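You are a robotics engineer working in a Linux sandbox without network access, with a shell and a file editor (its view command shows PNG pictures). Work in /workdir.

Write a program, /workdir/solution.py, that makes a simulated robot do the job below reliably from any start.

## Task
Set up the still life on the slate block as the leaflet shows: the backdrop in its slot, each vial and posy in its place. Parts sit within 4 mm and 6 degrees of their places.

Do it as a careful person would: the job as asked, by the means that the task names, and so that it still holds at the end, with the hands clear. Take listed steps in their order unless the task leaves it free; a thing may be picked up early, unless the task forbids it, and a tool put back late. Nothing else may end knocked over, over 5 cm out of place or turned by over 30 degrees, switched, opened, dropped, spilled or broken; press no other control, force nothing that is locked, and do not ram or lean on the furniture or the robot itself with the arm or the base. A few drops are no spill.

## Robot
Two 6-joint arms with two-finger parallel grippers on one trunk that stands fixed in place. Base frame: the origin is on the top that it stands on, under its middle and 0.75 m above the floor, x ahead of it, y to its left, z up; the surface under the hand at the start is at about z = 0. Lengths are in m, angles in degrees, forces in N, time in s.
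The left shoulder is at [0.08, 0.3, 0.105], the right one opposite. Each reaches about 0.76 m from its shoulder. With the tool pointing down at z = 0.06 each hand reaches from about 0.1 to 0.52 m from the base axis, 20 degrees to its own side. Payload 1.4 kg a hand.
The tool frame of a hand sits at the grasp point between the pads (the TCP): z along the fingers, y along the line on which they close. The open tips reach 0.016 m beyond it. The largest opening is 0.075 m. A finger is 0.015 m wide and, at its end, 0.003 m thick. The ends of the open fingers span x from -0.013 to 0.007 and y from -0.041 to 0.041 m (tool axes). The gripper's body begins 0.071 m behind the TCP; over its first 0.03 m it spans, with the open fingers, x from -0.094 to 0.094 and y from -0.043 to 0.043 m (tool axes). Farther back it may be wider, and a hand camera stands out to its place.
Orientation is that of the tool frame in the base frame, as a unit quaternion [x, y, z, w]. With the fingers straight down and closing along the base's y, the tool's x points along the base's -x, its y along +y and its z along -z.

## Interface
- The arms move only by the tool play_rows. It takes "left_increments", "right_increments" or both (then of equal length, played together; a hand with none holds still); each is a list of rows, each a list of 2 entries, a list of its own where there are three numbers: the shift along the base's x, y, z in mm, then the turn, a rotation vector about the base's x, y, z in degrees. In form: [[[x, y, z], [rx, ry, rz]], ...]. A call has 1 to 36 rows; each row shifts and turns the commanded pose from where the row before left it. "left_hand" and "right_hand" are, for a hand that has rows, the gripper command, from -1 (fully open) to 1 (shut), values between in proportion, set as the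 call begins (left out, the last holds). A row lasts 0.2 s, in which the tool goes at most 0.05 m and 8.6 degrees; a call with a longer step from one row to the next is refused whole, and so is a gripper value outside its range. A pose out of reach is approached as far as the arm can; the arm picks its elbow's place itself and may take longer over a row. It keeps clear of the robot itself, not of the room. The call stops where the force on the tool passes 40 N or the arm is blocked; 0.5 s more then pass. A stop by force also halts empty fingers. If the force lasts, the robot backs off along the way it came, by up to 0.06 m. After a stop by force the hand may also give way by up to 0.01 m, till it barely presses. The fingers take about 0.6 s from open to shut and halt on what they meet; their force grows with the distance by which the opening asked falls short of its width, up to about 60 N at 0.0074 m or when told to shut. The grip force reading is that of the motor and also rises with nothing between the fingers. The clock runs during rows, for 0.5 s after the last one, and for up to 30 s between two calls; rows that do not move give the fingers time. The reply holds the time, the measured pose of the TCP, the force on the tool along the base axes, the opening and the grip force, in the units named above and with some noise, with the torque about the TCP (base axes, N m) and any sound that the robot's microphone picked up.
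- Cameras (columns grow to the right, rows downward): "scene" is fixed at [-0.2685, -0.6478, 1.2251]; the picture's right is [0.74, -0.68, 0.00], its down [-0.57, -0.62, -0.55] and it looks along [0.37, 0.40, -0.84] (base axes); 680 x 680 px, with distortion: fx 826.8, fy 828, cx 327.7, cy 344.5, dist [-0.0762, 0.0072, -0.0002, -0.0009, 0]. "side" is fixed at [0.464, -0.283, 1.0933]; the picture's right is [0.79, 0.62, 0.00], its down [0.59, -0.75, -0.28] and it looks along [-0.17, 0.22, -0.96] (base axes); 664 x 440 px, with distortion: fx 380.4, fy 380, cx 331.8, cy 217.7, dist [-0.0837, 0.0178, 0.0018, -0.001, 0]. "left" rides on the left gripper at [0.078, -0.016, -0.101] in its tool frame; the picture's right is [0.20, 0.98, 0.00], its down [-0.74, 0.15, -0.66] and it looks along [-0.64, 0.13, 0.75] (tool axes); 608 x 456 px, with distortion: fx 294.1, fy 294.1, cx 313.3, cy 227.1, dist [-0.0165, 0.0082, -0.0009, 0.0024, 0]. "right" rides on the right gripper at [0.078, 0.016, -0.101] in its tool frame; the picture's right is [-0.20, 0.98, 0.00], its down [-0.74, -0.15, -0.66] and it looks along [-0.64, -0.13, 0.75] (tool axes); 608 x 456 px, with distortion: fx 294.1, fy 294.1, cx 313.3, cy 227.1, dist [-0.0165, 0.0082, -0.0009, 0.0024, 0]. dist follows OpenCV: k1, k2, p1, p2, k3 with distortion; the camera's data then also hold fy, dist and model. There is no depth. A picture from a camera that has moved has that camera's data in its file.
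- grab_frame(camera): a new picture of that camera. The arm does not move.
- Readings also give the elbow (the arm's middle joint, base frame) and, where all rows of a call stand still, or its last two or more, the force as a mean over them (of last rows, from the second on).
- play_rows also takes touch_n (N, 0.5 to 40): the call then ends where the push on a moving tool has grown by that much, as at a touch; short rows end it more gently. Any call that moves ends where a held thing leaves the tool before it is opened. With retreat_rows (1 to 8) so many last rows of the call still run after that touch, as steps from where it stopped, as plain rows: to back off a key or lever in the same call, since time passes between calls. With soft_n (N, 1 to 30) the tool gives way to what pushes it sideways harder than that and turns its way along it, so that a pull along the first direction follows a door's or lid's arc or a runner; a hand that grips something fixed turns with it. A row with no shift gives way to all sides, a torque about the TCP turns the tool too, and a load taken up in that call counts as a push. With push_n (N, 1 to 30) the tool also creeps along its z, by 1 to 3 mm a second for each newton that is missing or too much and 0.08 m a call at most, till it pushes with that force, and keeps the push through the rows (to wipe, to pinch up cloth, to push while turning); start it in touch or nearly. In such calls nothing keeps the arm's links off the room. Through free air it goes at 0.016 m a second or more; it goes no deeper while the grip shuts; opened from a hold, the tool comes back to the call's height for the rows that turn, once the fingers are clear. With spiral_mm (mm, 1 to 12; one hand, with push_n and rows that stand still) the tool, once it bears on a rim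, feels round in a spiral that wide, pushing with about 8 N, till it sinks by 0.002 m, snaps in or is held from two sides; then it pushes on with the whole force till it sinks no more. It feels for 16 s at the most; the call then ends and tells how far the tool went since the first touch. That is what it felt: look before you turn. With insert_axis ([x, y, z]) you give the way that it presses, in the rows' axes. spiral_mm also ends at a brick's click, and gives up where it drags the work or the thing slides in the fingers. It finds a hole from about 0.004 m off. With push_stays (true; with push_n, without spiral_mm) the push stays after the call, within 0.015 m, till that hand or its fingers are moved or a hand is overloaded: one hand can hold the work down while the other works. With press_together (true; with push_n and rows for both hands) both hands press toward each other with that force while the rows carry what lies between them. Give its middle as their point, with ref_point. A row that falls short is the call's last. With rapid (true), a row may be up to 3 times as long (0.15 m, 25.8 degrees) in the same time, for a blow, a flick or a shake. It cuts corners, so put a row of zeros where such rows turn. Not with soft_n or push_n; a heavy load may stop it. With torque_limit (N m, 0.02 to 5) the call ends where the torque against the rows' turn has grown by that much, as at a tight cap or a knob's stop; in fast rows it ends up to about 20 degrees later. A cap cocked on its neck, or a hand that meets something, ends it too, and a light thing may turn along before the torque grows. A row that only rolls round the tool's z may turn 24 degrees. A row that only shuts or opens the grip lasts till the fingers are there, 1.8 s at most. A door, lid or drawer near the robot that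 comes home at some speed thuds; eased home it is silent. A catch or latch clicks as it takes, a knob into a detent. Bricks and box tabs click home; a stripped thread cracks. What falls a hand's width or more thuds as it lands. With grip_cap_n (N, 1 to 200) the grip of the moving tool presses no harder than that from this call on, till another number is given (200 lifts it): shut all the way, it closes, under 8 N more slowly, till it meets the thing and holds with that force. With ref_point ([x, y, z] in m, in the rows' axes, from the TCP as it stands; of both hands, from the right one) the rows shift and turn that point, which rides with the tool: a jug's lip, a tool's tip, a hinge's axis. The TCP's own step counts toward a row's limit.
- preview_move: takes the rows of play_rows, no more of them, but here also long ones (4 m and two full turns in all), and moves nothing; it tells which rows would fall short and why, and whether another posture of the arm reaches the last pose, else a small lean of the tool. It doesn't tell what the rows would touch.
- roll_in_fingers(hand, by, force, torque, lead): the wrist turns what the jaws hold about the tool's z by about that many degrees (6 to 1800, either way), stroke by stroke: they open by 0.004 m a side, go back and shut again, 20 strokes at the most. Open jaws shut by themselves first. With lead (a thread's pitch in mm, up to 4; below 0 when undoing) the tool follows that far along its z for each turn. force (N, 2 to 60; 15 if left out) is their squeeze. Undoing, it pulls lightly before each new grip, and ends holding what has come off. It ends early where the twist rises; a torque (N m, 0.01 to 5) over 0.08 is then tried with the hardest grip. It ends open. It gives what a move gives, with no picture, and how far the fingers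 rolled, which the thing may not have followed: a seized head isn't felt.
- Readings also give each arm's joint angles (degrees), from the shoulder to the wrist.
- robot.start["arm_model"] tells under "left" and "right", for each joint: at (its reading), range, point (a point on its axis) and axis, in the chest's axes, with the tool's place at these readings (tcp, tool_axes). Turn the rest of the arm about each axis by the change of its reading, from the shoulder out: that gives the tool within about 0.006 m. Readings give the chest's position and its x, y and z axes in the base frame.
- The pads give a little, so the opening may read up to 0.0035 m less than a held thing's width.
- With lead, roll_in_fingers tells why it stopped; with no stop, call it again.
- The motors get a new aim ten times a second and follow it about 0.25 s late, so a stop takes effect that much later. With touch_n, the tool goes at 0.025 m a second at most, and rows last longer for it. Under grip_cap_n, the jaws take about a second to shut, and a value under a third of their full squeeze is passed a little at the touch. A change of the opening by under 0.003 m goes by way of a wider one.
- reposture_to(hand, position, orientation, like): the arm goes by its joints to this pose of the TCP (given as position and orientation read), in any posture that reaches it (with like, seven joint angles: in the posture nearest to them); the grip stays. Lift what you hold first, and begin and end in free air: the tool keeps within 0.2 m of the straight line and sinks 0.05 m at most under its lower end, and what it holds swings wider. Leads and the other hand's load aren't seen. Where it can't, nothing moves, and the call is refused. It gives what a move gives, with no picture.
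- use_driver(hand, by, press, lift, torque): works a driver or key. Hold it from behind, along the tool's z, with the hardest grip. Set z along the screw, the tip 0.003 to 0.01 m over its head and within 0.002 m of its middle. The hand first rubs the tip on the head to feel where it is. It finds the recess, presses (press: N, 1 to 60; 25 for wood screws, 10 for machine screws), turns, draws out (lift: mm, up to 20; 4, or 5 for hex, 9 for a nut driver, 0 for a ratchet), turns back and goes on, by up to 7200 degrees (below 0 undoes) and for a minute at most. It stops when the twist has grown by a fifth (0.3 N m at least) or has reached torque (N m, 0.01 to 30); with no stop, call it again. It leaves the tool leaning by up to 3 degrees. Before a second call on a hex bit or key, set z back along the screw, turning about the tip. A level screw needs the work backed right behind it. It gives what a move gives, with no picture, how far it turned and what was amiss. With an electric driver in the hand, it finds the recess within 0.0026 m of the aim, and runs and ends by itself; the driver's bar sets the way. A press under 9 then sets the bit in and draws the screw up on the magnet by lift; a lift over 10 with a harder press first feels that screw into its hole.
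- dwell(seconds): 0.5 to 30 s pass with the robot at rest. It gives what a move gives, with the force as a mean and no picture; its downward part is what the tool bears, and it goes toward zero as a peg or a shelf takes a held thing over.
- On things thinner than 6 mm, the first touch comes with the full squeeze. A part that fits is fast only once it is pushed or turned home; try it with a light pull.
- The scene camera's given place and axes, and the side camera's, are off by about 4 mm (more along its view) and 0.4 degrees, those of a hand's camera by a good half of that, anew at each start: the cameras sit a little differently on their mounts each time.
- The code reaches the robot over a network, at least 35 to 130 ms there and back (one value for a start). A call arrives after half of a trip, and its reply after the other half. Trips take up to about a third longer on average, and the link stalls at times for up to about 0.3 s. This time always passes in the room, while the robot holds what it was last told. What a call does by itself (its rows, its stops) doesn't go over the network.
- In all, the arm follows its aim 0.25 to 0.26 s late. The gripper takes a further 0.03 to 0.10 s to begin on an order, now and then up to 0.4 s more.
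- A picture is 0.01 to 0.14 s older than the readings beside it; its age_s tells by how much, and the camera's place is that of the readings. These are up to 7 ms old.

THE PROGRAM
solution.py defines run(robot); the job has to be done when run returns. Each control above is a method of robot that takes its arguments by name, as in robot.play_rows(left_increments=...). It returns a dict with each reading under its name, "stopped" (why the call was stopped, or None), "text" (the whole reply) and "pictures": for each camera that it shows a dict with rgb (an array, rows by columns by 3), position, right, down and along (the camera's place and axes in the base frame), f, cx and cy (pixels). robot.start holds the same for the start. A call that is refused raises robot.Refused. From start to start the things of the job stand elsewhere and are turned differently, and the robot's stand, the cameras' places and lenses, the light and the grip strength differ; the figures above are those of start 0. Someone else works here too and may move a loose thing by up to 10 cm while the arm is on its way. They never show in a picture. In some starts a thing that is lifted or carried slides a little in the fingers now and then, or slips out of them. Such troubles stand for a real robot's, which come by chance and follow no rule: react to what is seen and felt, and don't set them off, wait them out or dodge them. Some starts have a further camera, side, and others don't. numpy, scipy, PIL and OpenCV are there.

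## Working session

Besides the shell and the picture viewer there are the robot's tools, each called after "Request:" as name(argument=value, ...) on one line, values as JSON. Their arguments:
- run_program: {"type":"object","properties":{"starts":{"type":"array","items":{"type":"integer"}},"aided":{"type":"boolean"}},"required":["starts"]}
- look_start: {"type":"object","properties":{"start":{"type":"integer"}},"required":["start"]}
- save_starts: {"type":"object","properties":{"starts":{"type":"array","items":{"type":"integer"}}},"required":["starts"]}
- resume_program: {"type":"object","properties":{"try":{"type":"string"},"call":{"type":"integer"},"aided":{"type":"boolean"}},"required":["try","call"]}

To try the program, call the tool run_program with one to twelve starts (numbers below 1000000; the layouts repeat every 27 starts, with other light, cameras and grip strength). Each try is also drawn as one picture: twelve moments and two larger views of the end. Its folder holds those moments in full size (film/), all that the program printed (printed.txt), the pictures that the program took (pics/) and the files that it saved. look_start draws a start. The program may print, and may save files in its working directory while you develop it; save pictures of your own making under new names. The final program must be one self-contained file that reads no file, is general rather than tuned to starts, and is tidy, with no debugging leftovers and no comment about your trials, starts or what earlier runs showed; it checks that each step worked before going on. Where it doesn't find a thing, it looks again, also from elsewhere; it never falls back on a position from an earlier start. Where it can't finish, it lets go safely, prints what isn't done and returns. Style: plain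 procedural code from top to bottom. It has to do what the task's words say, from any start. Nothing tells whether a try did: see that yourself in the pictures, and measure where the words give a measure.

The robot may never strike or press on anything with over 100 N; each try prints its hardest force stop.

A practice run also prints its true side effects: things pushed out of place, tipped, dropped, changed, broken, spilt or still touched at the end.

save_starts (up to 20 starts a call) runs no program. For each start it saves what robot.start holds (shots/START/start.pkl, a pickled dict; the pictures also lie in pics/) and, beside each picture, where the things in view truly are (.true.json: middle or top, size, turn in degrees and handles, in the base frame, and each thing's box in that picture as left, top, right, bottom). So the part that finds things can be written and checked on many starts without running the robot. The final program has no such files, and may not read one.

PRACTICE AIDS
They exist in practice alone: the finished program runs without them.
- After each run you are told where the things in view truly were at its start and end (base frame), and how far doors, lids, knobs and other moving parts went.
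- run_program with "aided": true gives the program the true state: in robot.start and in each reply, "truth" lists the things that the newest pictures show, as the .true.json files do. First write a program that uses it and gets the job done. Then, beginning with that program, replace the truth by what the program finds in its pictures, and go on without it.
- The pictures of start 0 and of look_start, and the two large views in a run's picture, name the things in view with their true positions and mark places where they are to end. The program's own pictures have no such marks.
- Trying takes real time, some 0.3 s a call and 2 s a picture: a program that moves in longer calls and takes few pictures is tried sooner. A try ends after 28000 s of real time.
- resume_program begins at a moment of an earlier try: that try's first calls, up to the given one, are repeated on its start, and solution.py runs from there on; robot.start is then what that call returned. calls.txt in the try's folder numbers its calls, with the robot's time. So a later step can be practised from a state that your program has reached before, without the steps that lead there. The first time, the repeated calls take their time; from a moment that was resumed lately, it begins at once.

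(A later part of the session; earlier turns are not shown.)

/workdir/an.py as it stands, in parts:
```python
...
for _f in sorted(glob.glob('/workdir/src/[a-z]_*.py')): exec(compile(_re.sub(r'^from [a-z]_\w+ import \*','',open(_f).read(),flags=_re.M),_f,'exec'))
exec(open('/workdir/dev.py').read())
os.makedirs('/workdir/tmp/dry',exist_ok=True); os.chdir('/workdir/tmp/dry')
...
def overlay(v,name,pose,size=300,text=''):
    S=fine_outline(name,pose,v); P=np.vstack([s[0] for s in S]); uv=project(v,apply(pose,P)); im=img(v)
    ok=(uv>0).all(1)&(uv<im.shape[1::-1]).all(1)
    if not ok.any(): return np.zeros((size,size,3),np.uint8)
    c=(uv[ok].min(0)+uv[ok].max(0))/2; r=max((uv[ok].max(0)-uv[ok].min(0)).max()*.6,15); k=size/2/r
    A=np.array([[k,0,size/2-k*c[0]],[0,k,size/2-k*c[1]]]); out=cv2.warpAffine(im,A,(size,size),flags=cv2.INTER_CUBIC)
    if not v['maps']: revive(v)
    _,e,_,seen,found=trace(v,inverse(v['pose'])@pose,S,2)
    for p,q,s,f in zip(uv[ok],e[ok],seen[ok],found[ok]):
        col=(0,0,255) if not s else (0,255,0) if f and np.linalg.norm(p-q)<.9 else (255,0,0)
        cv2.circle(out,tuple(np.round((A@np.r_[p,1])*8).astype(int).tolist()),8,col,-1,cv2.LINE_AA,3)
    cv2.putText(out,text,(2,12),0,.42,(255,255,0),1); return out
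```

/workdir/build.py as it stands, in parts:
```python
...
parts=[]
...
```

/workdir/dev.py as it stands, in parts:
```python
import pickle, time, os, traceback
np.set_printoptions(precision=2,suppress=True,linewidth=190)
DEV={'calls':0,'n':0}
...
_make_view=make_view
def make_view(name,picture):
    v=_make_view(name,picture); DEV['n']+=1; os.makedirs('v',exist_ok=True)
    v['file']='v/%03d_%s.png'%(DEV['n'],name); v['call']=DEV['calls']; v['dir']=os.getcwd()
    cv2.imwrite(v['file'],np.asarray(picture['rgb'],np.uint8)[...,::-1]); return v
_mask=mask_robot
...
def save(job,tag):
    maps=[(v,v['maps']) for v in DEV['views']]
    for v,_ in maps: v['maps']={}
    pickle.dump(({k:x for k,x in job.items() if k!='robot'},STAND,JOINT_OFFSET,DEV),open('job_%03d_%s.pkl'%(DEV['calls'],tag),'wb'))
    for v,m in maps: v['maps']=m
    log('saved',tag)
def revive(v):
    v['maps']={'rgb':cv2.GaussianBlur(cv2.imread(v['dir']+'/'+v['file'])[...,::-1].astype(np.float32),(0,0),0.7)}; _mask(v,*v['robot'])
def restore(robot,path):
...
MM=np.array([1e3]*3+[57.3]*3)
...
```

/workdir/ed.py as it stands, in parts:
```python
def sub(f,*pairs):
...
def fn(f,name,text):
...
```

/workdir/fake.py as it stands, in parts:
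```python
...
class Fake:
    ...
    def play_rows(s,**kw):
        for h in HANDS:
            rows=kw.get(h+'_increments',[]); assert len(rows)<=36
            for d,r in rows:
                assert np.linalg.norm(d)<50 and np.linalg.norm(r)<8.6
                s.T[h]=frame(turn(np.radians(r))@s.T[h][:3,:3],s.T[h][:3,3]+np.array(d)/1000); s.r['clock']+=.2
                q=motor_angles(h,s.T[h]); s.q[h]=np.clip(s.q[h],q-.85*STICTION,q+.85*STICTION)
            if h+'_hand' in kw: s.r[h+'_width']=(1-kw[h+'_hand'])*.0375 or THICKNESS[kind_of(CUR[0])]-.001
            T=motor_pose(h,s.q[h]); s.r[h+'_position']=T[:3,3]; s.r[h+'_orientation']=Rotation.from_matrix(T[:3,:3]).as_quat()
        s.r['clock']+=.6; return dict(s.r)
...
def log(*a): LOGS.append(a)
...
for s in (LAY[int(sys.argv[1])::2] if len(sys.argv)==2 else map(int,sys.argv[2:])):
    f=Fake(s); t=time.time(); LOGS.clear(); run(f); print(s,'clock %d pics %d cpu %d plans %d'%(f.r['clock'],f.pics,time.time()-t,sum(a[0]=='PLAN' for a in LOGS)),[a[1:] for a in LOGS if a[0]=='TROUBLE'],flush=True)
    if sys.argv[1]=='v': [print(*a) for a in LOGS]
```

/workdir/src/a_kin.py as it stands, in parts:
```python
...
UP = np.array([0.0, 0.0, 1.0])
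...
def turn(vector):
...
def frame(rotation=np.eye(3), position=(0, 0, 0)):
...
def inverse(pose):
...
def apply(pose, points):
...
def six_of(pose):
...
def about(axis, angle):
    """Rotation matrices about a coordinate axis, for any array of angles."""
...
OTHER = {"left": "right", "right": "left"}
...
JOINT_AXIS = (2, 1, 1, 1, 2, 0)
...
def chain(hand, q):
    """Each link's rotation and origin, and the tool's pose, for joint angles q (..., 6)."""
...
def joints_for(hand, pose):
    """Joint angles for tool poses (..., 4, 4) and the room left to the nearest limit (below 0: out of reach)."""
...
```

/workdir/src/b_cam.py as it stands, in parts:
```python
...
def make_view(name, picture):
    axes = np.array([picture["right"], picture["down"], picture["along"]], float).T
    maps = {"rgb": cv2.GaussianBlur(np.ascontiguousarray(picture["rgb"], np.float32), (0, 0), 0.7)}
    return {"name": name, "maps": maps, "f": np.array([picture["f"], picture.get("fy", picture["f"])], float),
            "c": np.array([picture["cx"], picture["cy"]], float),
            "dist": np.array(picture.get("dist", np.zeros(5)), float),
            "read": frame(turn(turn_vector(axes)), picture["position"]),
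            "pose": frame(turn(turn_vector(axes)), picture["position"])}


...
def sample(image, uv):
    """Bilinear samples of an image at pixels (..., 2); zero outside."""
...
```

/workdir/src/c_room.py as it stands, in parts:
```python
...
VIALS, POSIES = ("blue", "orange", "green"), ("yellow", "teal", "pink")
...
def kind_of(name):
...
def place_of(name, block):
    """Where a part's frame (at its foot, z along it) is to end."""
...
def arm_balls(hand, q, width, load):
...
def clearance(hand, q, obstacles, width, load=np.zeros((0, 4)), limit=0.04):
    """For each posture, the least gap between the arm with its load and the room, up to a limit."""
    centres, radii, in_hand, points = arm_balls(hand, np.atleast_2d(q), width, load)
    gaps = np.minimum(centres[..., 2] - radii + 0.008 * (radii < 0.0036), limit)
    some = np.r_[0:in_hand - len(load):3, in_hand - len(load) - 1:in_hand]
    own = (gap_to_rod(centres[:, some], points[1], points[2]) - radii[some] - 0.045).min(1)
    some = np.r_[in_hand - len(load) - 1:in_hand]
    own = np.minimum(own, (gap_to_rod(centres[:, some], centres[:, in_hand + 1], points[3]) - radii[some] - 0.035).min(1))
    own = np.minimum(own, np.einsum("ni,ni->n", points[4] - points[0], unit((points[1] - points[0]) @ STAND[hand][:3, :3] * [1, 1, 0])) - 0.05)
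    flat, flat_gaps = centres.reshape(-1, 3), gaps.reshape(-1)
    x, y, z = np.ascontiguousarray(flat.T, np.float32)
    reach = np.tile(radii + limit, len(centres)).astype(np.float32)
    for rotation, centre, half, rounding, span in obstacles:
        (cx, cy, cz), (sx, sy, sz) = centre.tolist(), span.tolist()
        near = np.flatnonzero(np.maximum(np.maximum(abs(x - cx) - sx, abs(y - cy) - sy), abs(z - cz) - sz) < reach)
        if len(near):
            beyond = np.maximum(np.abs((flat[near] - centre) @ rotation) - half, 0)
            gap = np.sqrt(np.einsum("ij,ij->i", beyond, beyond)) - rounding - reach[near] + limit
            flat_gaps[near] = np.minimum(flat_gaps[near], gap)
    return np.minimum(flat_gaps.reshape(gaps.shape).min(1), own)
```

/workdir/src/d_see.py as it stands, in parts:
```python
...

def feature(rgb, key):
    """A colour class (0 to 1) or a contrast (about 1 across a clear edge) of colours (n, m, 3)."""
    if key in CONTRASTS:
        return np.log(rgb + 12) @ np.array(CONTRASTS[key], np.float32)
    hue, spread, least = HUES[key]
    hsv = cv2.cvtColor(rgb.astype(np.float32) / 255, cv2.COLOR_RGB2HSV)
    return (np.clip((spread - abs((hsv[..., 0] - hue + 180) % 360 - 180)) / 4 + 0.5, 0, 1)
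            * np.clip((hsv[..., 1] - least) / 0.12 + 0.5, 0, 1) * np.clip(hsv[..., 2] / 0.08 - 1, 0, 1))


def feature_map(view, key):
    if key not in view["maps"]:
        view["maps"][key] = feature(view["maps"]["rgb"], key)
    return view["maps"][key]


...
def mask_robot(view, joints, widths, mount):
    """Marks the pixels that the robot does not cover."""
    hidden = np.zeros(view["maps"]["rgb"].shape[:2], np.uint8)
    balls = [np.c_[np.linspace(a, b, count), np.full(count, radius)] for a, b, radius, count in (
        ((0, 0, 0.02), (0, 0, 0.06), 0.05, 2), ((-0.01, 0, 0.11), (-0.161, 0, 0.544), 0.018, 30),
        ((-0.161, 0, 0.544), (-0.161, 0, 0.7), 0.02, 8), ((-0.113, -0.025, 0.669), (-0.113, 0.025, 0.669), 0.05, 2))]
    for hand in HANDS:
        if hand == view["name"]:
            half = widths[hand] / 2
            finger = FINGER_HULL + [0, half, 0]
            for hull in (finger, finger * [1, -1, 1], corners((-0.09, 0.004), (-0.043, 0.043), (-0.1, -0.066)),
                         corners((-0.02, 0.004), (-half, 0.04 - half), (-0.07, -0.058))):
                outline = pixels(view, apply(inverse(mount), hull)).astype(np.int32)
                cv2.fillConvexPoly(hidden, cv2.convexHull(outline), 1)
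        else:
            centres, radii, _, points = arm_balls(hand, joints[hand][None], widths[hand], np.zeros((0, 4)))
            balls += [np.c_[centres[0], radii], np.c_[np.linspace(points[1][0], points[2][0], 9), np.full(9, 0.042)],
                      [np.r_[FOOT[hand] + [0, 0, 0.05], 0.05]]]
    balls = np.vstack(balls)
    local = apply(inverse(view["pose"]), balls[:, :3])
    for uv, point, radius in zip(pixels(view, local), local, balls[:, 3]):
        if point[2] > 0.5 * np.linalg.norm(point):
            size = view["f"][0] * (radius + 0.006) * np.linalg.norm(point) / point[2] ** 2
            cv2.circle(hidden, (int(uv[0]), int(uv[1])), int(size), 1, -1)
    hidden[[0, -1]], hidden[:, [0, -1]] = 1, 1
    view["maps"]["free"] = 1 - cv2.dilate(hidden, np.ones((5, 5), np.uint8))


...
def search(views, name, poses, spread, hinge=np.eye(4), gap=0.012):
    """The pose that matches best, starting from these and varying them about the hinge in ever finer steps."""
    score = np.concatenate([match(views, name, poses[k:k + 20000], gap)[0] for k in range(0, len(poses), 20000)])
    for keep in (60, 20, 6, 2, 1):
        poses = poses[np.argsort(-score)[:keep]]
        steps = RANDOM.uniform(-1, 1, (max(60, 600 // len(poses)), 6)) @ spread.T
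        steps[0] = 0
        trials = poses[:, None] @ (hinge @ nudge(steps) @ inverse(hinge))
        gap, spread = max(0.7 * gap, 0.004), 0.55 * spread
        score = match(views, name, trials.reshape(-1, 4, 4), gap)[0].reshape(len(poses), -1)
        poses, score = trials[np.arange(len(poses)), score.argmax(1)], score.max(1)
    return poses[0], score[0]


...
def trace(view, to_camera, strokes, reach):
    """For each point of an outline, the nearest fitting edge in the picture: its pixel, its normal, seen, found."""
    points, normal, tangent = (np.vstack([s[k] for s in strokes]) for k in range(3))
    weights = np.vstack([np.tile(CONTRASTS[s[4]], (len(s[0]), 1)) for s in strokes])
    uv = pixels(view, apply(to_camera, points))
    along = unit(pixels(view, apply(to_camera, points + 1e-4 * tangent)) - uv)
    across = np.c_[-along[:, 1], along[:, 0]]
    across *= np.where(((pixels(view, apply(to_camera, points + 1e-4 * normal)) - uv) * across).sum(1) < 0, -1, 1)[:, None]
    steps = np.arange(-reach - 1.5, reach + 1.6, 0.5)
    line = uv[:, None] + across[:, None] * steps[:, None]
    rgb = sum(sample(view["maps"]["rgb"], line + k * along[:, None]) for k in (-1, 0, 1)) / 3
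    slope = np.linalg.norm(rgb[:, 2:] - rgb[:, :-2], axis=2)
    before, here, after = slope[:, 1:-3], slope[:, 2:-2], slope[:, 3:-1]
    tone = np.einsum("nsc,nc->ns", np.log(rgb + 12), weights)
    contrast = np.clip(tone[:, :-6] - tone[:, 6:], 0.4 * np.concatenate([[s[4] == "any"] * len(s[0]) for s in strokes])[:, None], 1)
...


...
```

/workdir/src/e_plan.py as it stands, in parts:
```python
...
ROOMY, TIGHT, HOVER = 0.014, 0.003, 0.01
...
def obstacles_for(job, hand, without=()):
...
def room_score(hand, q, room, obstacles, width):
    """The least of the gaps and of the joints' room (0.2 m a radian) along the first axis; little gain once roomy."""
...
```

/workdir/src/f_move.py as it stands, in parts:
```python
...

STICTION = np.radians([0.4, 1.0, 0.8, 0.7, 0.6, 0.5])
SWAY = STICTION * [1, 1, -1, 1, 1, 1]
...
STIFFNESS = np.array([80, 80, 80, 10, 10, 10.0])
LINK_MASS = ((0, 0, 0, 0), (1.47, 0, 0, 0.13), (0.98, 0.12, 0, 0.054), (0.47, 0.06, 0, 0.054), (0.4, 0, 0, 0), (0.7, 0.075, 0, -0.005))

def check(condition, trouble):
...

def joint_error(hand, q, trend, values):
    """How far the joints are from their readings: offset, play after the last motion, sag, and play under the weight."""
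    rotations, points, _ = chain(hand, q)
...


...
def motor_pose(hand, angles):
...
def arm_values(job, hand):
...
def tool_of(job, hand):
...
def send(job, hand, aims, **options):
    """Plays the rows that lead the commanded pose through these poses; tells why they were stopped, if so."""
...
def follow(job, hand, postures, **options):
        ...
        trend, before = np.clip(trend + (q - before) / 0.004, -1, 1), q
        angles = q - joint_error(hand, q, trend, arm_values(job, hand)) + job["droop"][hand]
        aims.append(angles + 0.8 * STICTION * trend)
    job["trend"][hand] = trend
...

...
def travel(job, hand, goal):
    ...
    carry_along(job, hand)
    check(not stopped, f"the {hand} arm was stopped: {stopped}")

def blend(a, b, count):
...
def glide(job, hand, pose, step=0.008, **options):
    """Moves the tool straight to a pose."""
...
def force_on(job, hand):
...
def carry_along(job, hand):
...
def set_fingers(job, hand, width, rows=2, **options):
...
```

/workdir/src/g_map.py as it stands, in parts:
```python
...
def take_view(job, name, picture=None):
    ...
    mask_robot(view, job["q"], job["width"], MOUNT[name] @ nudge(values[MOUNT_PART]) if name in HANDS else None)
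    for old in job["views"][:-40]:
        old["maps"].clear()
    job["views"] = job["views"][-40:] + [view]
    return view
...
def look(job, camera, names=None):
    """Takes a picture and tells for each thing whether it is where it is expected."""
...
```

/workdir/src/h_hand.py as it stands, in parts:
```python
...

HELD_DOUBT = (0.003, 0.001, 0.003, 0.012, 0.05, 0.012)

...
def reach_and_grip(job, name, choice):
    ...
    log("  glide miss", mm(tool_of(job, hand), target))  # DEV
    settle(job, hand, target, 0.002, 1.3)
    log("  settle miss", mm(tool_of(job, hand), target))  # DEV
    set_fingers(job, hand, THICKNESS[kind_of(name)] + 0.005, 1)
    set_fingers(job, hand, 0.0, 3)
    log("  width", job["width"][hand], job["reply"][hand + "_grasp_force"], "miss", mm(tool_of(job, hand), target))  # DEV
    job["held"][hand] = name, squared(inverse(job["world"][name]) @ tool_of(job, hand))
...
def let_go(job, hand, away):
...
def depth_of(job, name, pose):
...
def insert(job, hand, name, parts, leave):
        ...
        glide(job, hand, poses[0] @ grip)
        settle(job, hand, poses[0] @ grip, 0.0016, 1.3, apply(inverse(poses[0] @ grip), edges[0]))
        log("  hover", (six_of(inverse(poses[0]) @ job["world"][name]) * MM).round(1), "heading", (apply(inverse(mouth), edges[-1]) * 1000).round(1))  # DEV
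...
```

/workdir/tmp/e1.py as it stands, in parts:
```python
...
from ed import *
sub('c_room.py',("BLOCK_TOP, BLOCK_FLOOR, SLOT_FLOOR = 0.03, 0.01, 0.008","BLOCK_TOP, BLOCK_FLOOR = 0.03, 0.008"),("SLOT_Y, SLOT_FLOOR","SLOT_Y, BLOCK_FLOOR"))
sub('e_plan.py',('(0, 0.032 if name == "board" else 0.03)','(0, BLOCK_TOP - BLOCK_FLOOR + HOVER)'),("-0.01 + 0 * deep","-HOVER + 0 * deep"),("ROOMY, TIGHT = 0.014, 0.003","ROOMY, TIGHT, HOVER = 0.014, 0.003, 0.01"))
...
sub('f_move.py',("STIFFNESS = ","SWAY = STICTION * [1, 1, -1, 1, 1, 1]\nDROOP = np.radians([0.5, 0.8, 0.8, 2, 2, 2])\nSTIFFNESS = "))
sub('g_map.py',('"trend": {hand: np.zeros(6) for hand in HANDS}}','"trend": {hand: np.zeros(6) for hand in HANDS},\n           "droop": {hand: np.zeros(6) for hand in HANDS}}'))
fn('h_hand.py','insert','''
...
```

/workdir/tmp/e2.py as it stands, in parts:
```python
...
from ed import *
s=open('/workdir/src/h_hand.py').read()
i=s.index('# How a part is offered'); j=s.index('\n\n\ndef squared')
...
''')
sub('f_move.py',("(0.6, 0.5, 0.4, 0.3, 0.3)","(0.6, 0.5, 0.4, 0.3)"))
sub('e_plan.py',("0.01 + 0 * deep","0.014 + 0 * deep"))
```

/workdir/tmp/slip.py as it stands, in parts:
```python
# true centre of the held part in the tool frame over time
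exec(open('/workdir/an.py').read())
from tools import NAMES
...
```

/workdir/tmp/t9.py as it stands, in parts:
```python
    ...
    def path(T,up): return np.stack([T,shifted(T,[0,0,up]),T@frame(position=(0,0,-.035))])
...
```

View /workdir/tmp/a.png

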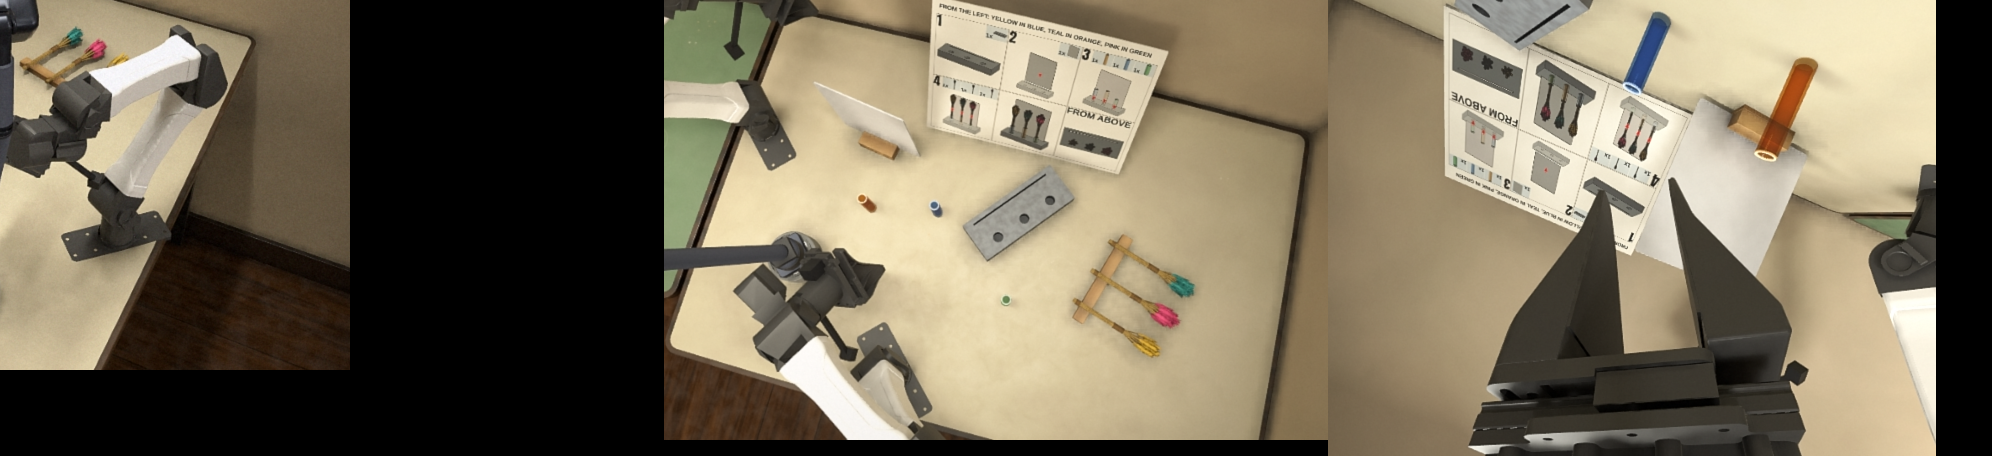

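```bash
cd /workdir && cat > tmp/e3.py <<'EOF'
import sys,re; sys.path.insert(0,'/workdir')
from ed import *
sub('b_cam.py',('''    maps = {"rgb": cv2.GaussianBlur(np.ascontiguousarray(picture["rgb"], np.float32), (0, 0), 0.7)}
    return {"name": name, "maps": maps, "f": np.array([picture["f"], picture.get("fy", picture["f"])], float),''',
'''    return {"name": name, "number": next(VIEW_NUMBERS), "rgb": np.array(picture["rgb"], np.uint8),
            "f": np.array([picture["f"], picture.get("fy", picture["f"])], float),'''),
 ('\n\n\ndef make_view','\nVIEW_NUMBERS = itertools.count()\n\n\ndef make_view'))
fn('d_see.py','feature_map','''
def smoothed(view):
    return cv2.GaussianBlur(view["rgb"].astype(np.float32), (0, 0), 0.7)


def feature_map(view, key):
    tag = view["number"], key
    RECENT_MAPS[tag] = RECENT_MAPS.pop(tag) if tag in RECENT_MAPS else feature(smoothed(view), key)
    if len(RECENT_MAPS) > 36:
        del RECENT_MAPS[next(iter(RECENT_MAPS))]
    return RECENT_MAPS[tag]
''')
sub('d_see.py',('view["maps"]["rgb"].shape','view["rgb"].shape'),('view["maps"]["free"]','view["free"]'),
 ('sum(sample(view["maps"]["rgb"], line + k * along[:, None]) for k in (-1, 0, 1)) / 3','sample(smoothed(view), [line + k * along[:, None] for k in (-1, 0, 1)]).mean(0)'),
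 ('\n\n\ndef feature(','\nRECENT_MAPS = {}\n\n\ndef feature('),('poses[k:k + 20000], gap)[0] for k in range(0, len(poses), 20000)','poses[k:k + 4000], gap)[0] for k in range(0, len(poses), 4000)'))
sub('g_map.py',('''    for old in job["views"][:-40]:
        old["maps"].clear()
''','''    for old in job["views"][:-40]:
        del old["rgb"], old["free"]
'''))
sub('c_room.py',('''    centres, radii, in_hand, points = arm_balls(hand, np.atleast_2d(q), width, load)
    gaps''','''    q = np.atleast_2d(q)
    if len(q) > 500:
        return np.concatenate([clearance(hand, some, obstacles, width, load, limit) for some in np.array_split(q, 2)])
    centres, radii, in_hand, points = arm_balls(hand, q, width, load)
    gaps'''))
s=open('/workdir/src/f_move.py').read()
i=s.index('STICTION = '); j=s.index('LINK_MASS')
s=s[:i]+'''# Per joint: how far friction holds it back, how that and its sag grow with each N m of weight, and its N m a radian.
STICTION = np.radians([0.45, 0.43, 0.3, 0.6, 0.62, 0.63])
STICTION_UNDER_LOAD = np.radians([0, 0.095, 0.105, 0.25, 0.8, 0])
SAG = np.radians([0, 0.023, 0.027, 0.08, 0.55, 0])
MOST_DROOP = np.radians([0.4, 0.6, 0.6, 1.5, 1.5, 1.5])
STIFFNESS = np.array([80, 80, 80, 10, 10, 10.0])
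SWAY = np.array([1, 1, -1, 1, 1, 1])
'''+s[j:]
open('/workdir/src/f_move.py','w').write(s)
fn('f_move.py','joint_error','''
def weight_torques(hand, q):
    rotations, points, _ = chain(hand, q)
    weights = [(mass, points[k] + rotations[k] @ centre) for k, (mass, *centre) in enumerate(LINK_MASS)]
    moments = np.array([sum(mass * (centre - points[k]) for mass, centre in weights[k:]) for k in range(6)])
    return 9.81 * (np.cross(UP, moments) * [rotations[k][:, JOINT_AXIS[k]] for k in range(6)]).sum(1)


def joint_error(hand, q, trend, values):
    """How far the joints are from their readings: offset, play after the last motion, sag, and play under the weight."""
    torque = weight_torques(hand, q)
    return values[..., 0:6] + values[..., 6:12] * trend + values[..., 12:18] * torque + values[..., 18:24] * np.tanh(torque / 0.06)


def aim_for(job, hand, q, trend=0):
    """What to ask of the motors for a posture, and how far friction would hold each joint back from it."""
    torque = weight_torques(hand, q)
    return (q - joint_error(hand, q, trend, arm_values(job, hand)) - SAG * torque + job["droop"][hand],
            STICTION + STICTION_UNDER_LOAD * abs(torque))
''')
sub('f_move.py',('''        angles = q - joint_error(hand, q, trend, arm_values(job, hand)) + job["droop"][hand]
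        aims.append(angles + 0.8 * STICTION * trend)''','''        angles, stiction = aim_for(job, hand, q, trend)
        aims.append(angles + 0.9 * stiction * trend)'''))
fn('f_move.py','settle','''
def settle(job, hand, pose, tolerance=0.0015, sway=1.4, point=(0, 0, 0)):
    """Frees the joints from their friction by a fading sway about the pose, until a point of the tool rests there."""
    q = joints_for(hand, pose)[0]
    job["trend"][hand] = np.zeros(6)
    for gain in (0.6, 0.5, 0.4, 0.3):
        angles, stiction = aim_for(job, hand, q)
        sizes = np.arange(sway, 0.3, -0.15)
        sizes = np.r_[np.repeat(sizes * (-1) ** np.arange(len(sizes))[::-1], 2), 0]
        send(job, hand, motor_pose(hand, angles + np.outer(sizes, SWAY * stiction)))
        DEV.setdefault("settle", []).append((hand, gain, sway, q, job["q"][hand] - q))  # DEV
        job["droop"][hand] = np.clip(job["droop"][hand] + gain * (q - job["q"][hand]), -MOST_DROOP, MOST_DROOP)
        tool, sway = tool_of(job, hand), min(sway, 1.2)
        miss = np.r_[(apply(tool, point) - apply(pose, point)) * [1, 1, 0.5], 0.08 * six_of(inverse(pose) @ tool)[3:]]
        if np.linalg.norm(miss) < tolerance or force_on(job, hand) > 7:
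            break
    carry_along(job, hand)
''')
fn('f_move.py','bear','''
def bear(job, hand, poses, points, forces, sway=0.9):
    """Leads the tool through poses, swaying against the joints' friction, while it presses with forces at points."""
    q = joints_for(hand, poses)[0]
    rotations, origins, _ = chain(hand, q)
    torques = np.stack([(np.cross(rotation[:, :, axis], points - origin) * forces).sum(1)
                        for rotation, origin, axis in zip(rotations, origins, JOINT_AXIS)], 1)
    sizes = sway * np.resize([1, 1, -1, -1], len(q)) * np.minimum(np.arange(len(q))[::-1] / 3, 1)
    job["trend"][hand] = np.zeros(6)
    angles, stiction = aim_for(job, hand, q[-1])
    send(job, hand, motor_pose(hand, angles + q - q[-1] + torques / STIFFNESS + np.outer(sizes, SWAY * stiction)))
    carry_along(job, hand)
''')
sub('f_move.py',('''    check(not stopped, f"the {hand} arm was stopped: {stopped}")''','''    check(not stopped or abs(job["q"][hand] - goal).max() < 0.06, f"the {hand} arm was stopped: {stopped}")'''))
sub('h_hand.py',("HELD_DOUBT = (0.003, 0.001, 0.003, 0.012, 0.05, 0.012)","HELD_DOUBT = (0.008, 0.001, 0.008, 0.012, 0.1, 0.012)\nSQUEEZE = {\"board\": 200, \"vial\": 200, \"posy\": 12}"),
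 ("    set_fingers(job, hand, 0.0, 3)\n","    set_fingers(job, hand, 0.0, 4, grip_cap_n=SQUEEZE[kind_of(name)])\n"),("0.002, 1.3)","0.002, 1.2)"),("0.0016, 1.3,","0.0016, 1.2,"))
s=open('/workdir/dev.py').read()
s=s.replace('''    maps=[(v,v['maps']) for v in DEV['views']]
    for v,_ in maps: v['maps']={}
''','''    maps=[(v,{k:v.pop(k) for k in('rgb','free') if k in v}) for v in DEV['views']]
''').replace("for v,m in maps: v['maps']=m","for v,m in maps: v.update(m)").replace("log('saved',tag)","log('saved',tag,'MB',resource.getrusage(0).ru_maxrss//1024)").replace("import pickle,","import resource, pickle,")
s=s.replace("v['maps']={'rgb':cv2.GaussianBlur(cv2.imread(v['dir']+'/'+v['file'])[...,::-1].astype(np.float32),(0,0),0.7)};","v['rgb']=cv2.imread(v['dir']+'/'+v['file'])[...,::-1].copy(); v['number']=next(VIEW_NUMBERS);")
open('/workdir/dev.py','w').write(s)
s=open('/workdir/an.py').read().replace("if not v['maps']","if 'rgb' not in v"); open('/workdir/an.py','w').write(s)
s=open('/workdir/fake.py').read().replace("s.q[h]=np.clip(s.q[h],q-.85*STICTION,q+.85*STICTION)","t=weight_torques(h,q); D=STICTION+STICTION_UNDER_LOAD*abs(t); q=q+SAG*t; s.q[h]=np.clip(s.q[h],q-.85*D,q+.85*D)").replace("flush=True)\n    if","'MB',resource.getrusage(0).ru_maxrss//1024,flush=True)\n    if"); open('/workdir/fake.py','w').write(s)
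EOF
python tmp/e3.py && cat > tmp/x4.py <<'EOF'
def lead(job,hand,mouth,edge,way,keys):
    keys=np.array(keys,float); grip=job['held'][hand][1]
    rows=np.array([np.interp(np.arange(1,keys[:,0].sum()+1),keys[:,0].cumsum(),c) for c in keys.T[1:]]).T
    E=mouth@frame(turn(np.cross(UP,np.radians(rows[:,3:6])*[1,1,0]@way)),edge+.001*rows[:,:3]@way)
    return E@frame(position=-edge)@grip,E[:,:3,3],rows[:,5:]@way@mouth[:3,:3].T
def trial(job,hand,name,mouth,R,final=False):
    grip=job['held'][hand][1]; obs=obstacles_for(job,hand,[name]); board=name=='board'
    for _ in range(60):
        if board:
            hx,hy=R.choice((-1,1),2); way=np.diag([hx,hy,1.]); edge=np.array([.09,.0015,0])@way; lx=4; ly=R.choice((2,7)); down=R.choice((1,2.)); amp=R.choice((.6,1.2))*down; bx,by=-5,-.7
        else:
            way=about(2,R.uniform(0,6.3)); edge=np.array([.01,0,0])@way; lx=R.choice((0,6,12)); ly=0; down=R.choice((1.5,3)); amp=R.choice((.5,1.))*down; bx,by=-lx/6,0; hx=hy=0
            if final and lx==0: continue
        P=lead(job,hand,mouth,edge,way,[(0,bx,by,5,lx,ly,0,0,0),(1,bx,by,5,lx,ly,0,0,0),(1,0,0,-8,lx,ly,0,0,0)])[0]
        if room_score(hand,*joints_for(hand,P),obs,job['width'][hand])>.006: break
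    err=R.normal(0,.8,2)*(not final); M=mouth@frame(position=np.r_[err,0]/1000)
    at=lambda:((apply(inverse(mouth)@job['world'][name],edge)-edge)@way.T*1000).round(1)
    go=lambda keys:(bear(job,hand,*lead(job,hand,M,edge,way,keys)),at())[1]
    P,E,_=lead(job,hand,M,edge,way,[(0,bx,by,5,lx,ly,0,0,0),(1,bx,by,5,lx,ly,0,0,0)])
    glide(job,hand,P[0]); settle(job,hand,P[0],.0022,1.2,apply(inverse(P[0]),E[0])); out=[at()]
    out.append(go([(0,bx,by,5,lx,ly,0,0,0),(4,bx,by,-1,lx,ly,0,0,0),(4,bx,by,-3,lx,ly,0,0,-down)]))
    if board:
        if out[-1][2]>-5: out.append(go([(0,bx,0,-3,lx,ly,0,0,-down)]+[(1,bx,0,-3,lx,ly,0,amp*(.3+.7*k/24)*(.25+np.sin(k*np.pi/6)),-down) for k in range(1,25)]))
        else: out.append(out[-1])
        out.append(go([(0,bx,0,-5,lx,ly,0,0,-down),(4,bx,0,-8,lx,0,0,0,0),(7,3,0,-8,lx,0,.3,0,0)]))
        out.append(go([(0,3,0,-8,lx,0,.3,0,0),(12,2,0,-13,0,0,.4,0,0),(3,0,0,-14,0,0,0,0,0)]))
    else:
        if out[-1][2]>-6: out.append(go([(0,bx,0,-3,lx,0,0,0,-down)]+[(1,0,0,-3,lx,0,*(amp*(.3+.7*k/24)*np.array([lx/30+np.cos(k*np.pi/4),np.sin(k*np.pi/4)])),-down) for k in range(1,25)]))
        else: out.append(out[-1])
        f=amp*(.4 if lx else 0)
        out.append(go([(0,0,0,-3,lx,0,f,0,-down),(10,0,0,-8,0,0,f,0,-down),(3,0,0,-12,0,0,0,0,-1)]))
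    ok=depth_of(job,name,mouth)>.007 and out[-1][2]<-6
    DEV.setdefault('trials',[]).append(dict(name=name,ok=ok,hx=hx,hy=hy,lx=lx,ly=ly,down=down,amp=amp/down,err=err@way[:2,:2].T,out=out,call=DEV['calls'],wrist=apply(grip,(-.044,0,-.166))[0]*hx))
    log('T',name,int(ok),hx,hy,lx,ly,down,amp,err.round(1),*out)
    return ok
_insert=insert
def insert(job,hand,name,parts,leave):
    if name in POSIES: return _insert(job,hand,name,parts,leave)
    R=np.random.default_rng(); grip=job['held'][hand][1]; mouth=parts[-1]@frame(position=-HOVER*UP); N=7 if name=='board' else 3
    for k in range(N+7):
        if trial(job,hand,name,mouth,R,k>=N) and k>=N: break
        glide(job,hand,parts[-1]@grip,.005)
    line=np.concatenate([blend(mouth@frame(position=-.012*UP),parts[0],4),parts[[0]*5]]); bear(job,hand,line@grip,line[:,:3,3],-UP)
    log("  deep",(six_of(inverse(parts[0])@job["world"][name])*MM).round(1))
    let_go(job,hand,tool_of(job,hand)@leave); job['world'][name]=place_of(name,job['world']['block']); look(job,OTHER[hand]); job['done'].add(name)
EOF
python build.py dev.py tmp/x4.py tmp/x2.py && OMP_NUM_THREADS=1 python fake.py x 12 2>&1 | cut -c1-250 | tail; cat tmp/t15.py
```

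```text
   slow way 2.5s [None] True calibrate [38.21 34.51]
12 clock 948 pics 87 cpu 18 plans 10 [] MB 174
# dry run on start pictures only
import sys,os; sys.path[:0]=['/workdir']
from tools import load,true_world,perr,mont
exec(open('/workdir/solution.py').read())
os.makedirs('/workdir/tmp/dry',exist_ok=True); os.chdir('/workdir/tmp/dry')
class R: Refused=KeyError
for s in map(int,sys.argv[1:]):
    r=R(); r.start=load(s); job=begin(Wrap(r)); W=true_world(s); t=time.time()
    for c in r.start['pictures']: take_view(job,c,r.start['pictures'][c])
    print(s,find_all(job),' '.join('%s %d/%d'%(n,*perr(n,job['world'][n],W[n])) for n in W if n in job['world']),'%.1fs'%(time.time()-t))
    print('   ',' '.join('%s/%s:%d/%d'%(n[:3],v['name'][:2],f['hits'],f['visible']) for n,v,f in job['log']))
```

```bash
cd /workdir && ls && wc -l src/*
```

```text
an.py
build.py
dev.py
ed.py
fake.py
pics
runs
shots
solution.py
src
start0
tmp
tools.py
  143 src/a_kin.py
   53 src/b_cam.py
  166 src/c_room.py
  334 src/d_see.py
  261 src/e_plan.py
  191 src/f_move.py
  274 src/g_map.py
  192 src/h_hand.py
 1614 total
```

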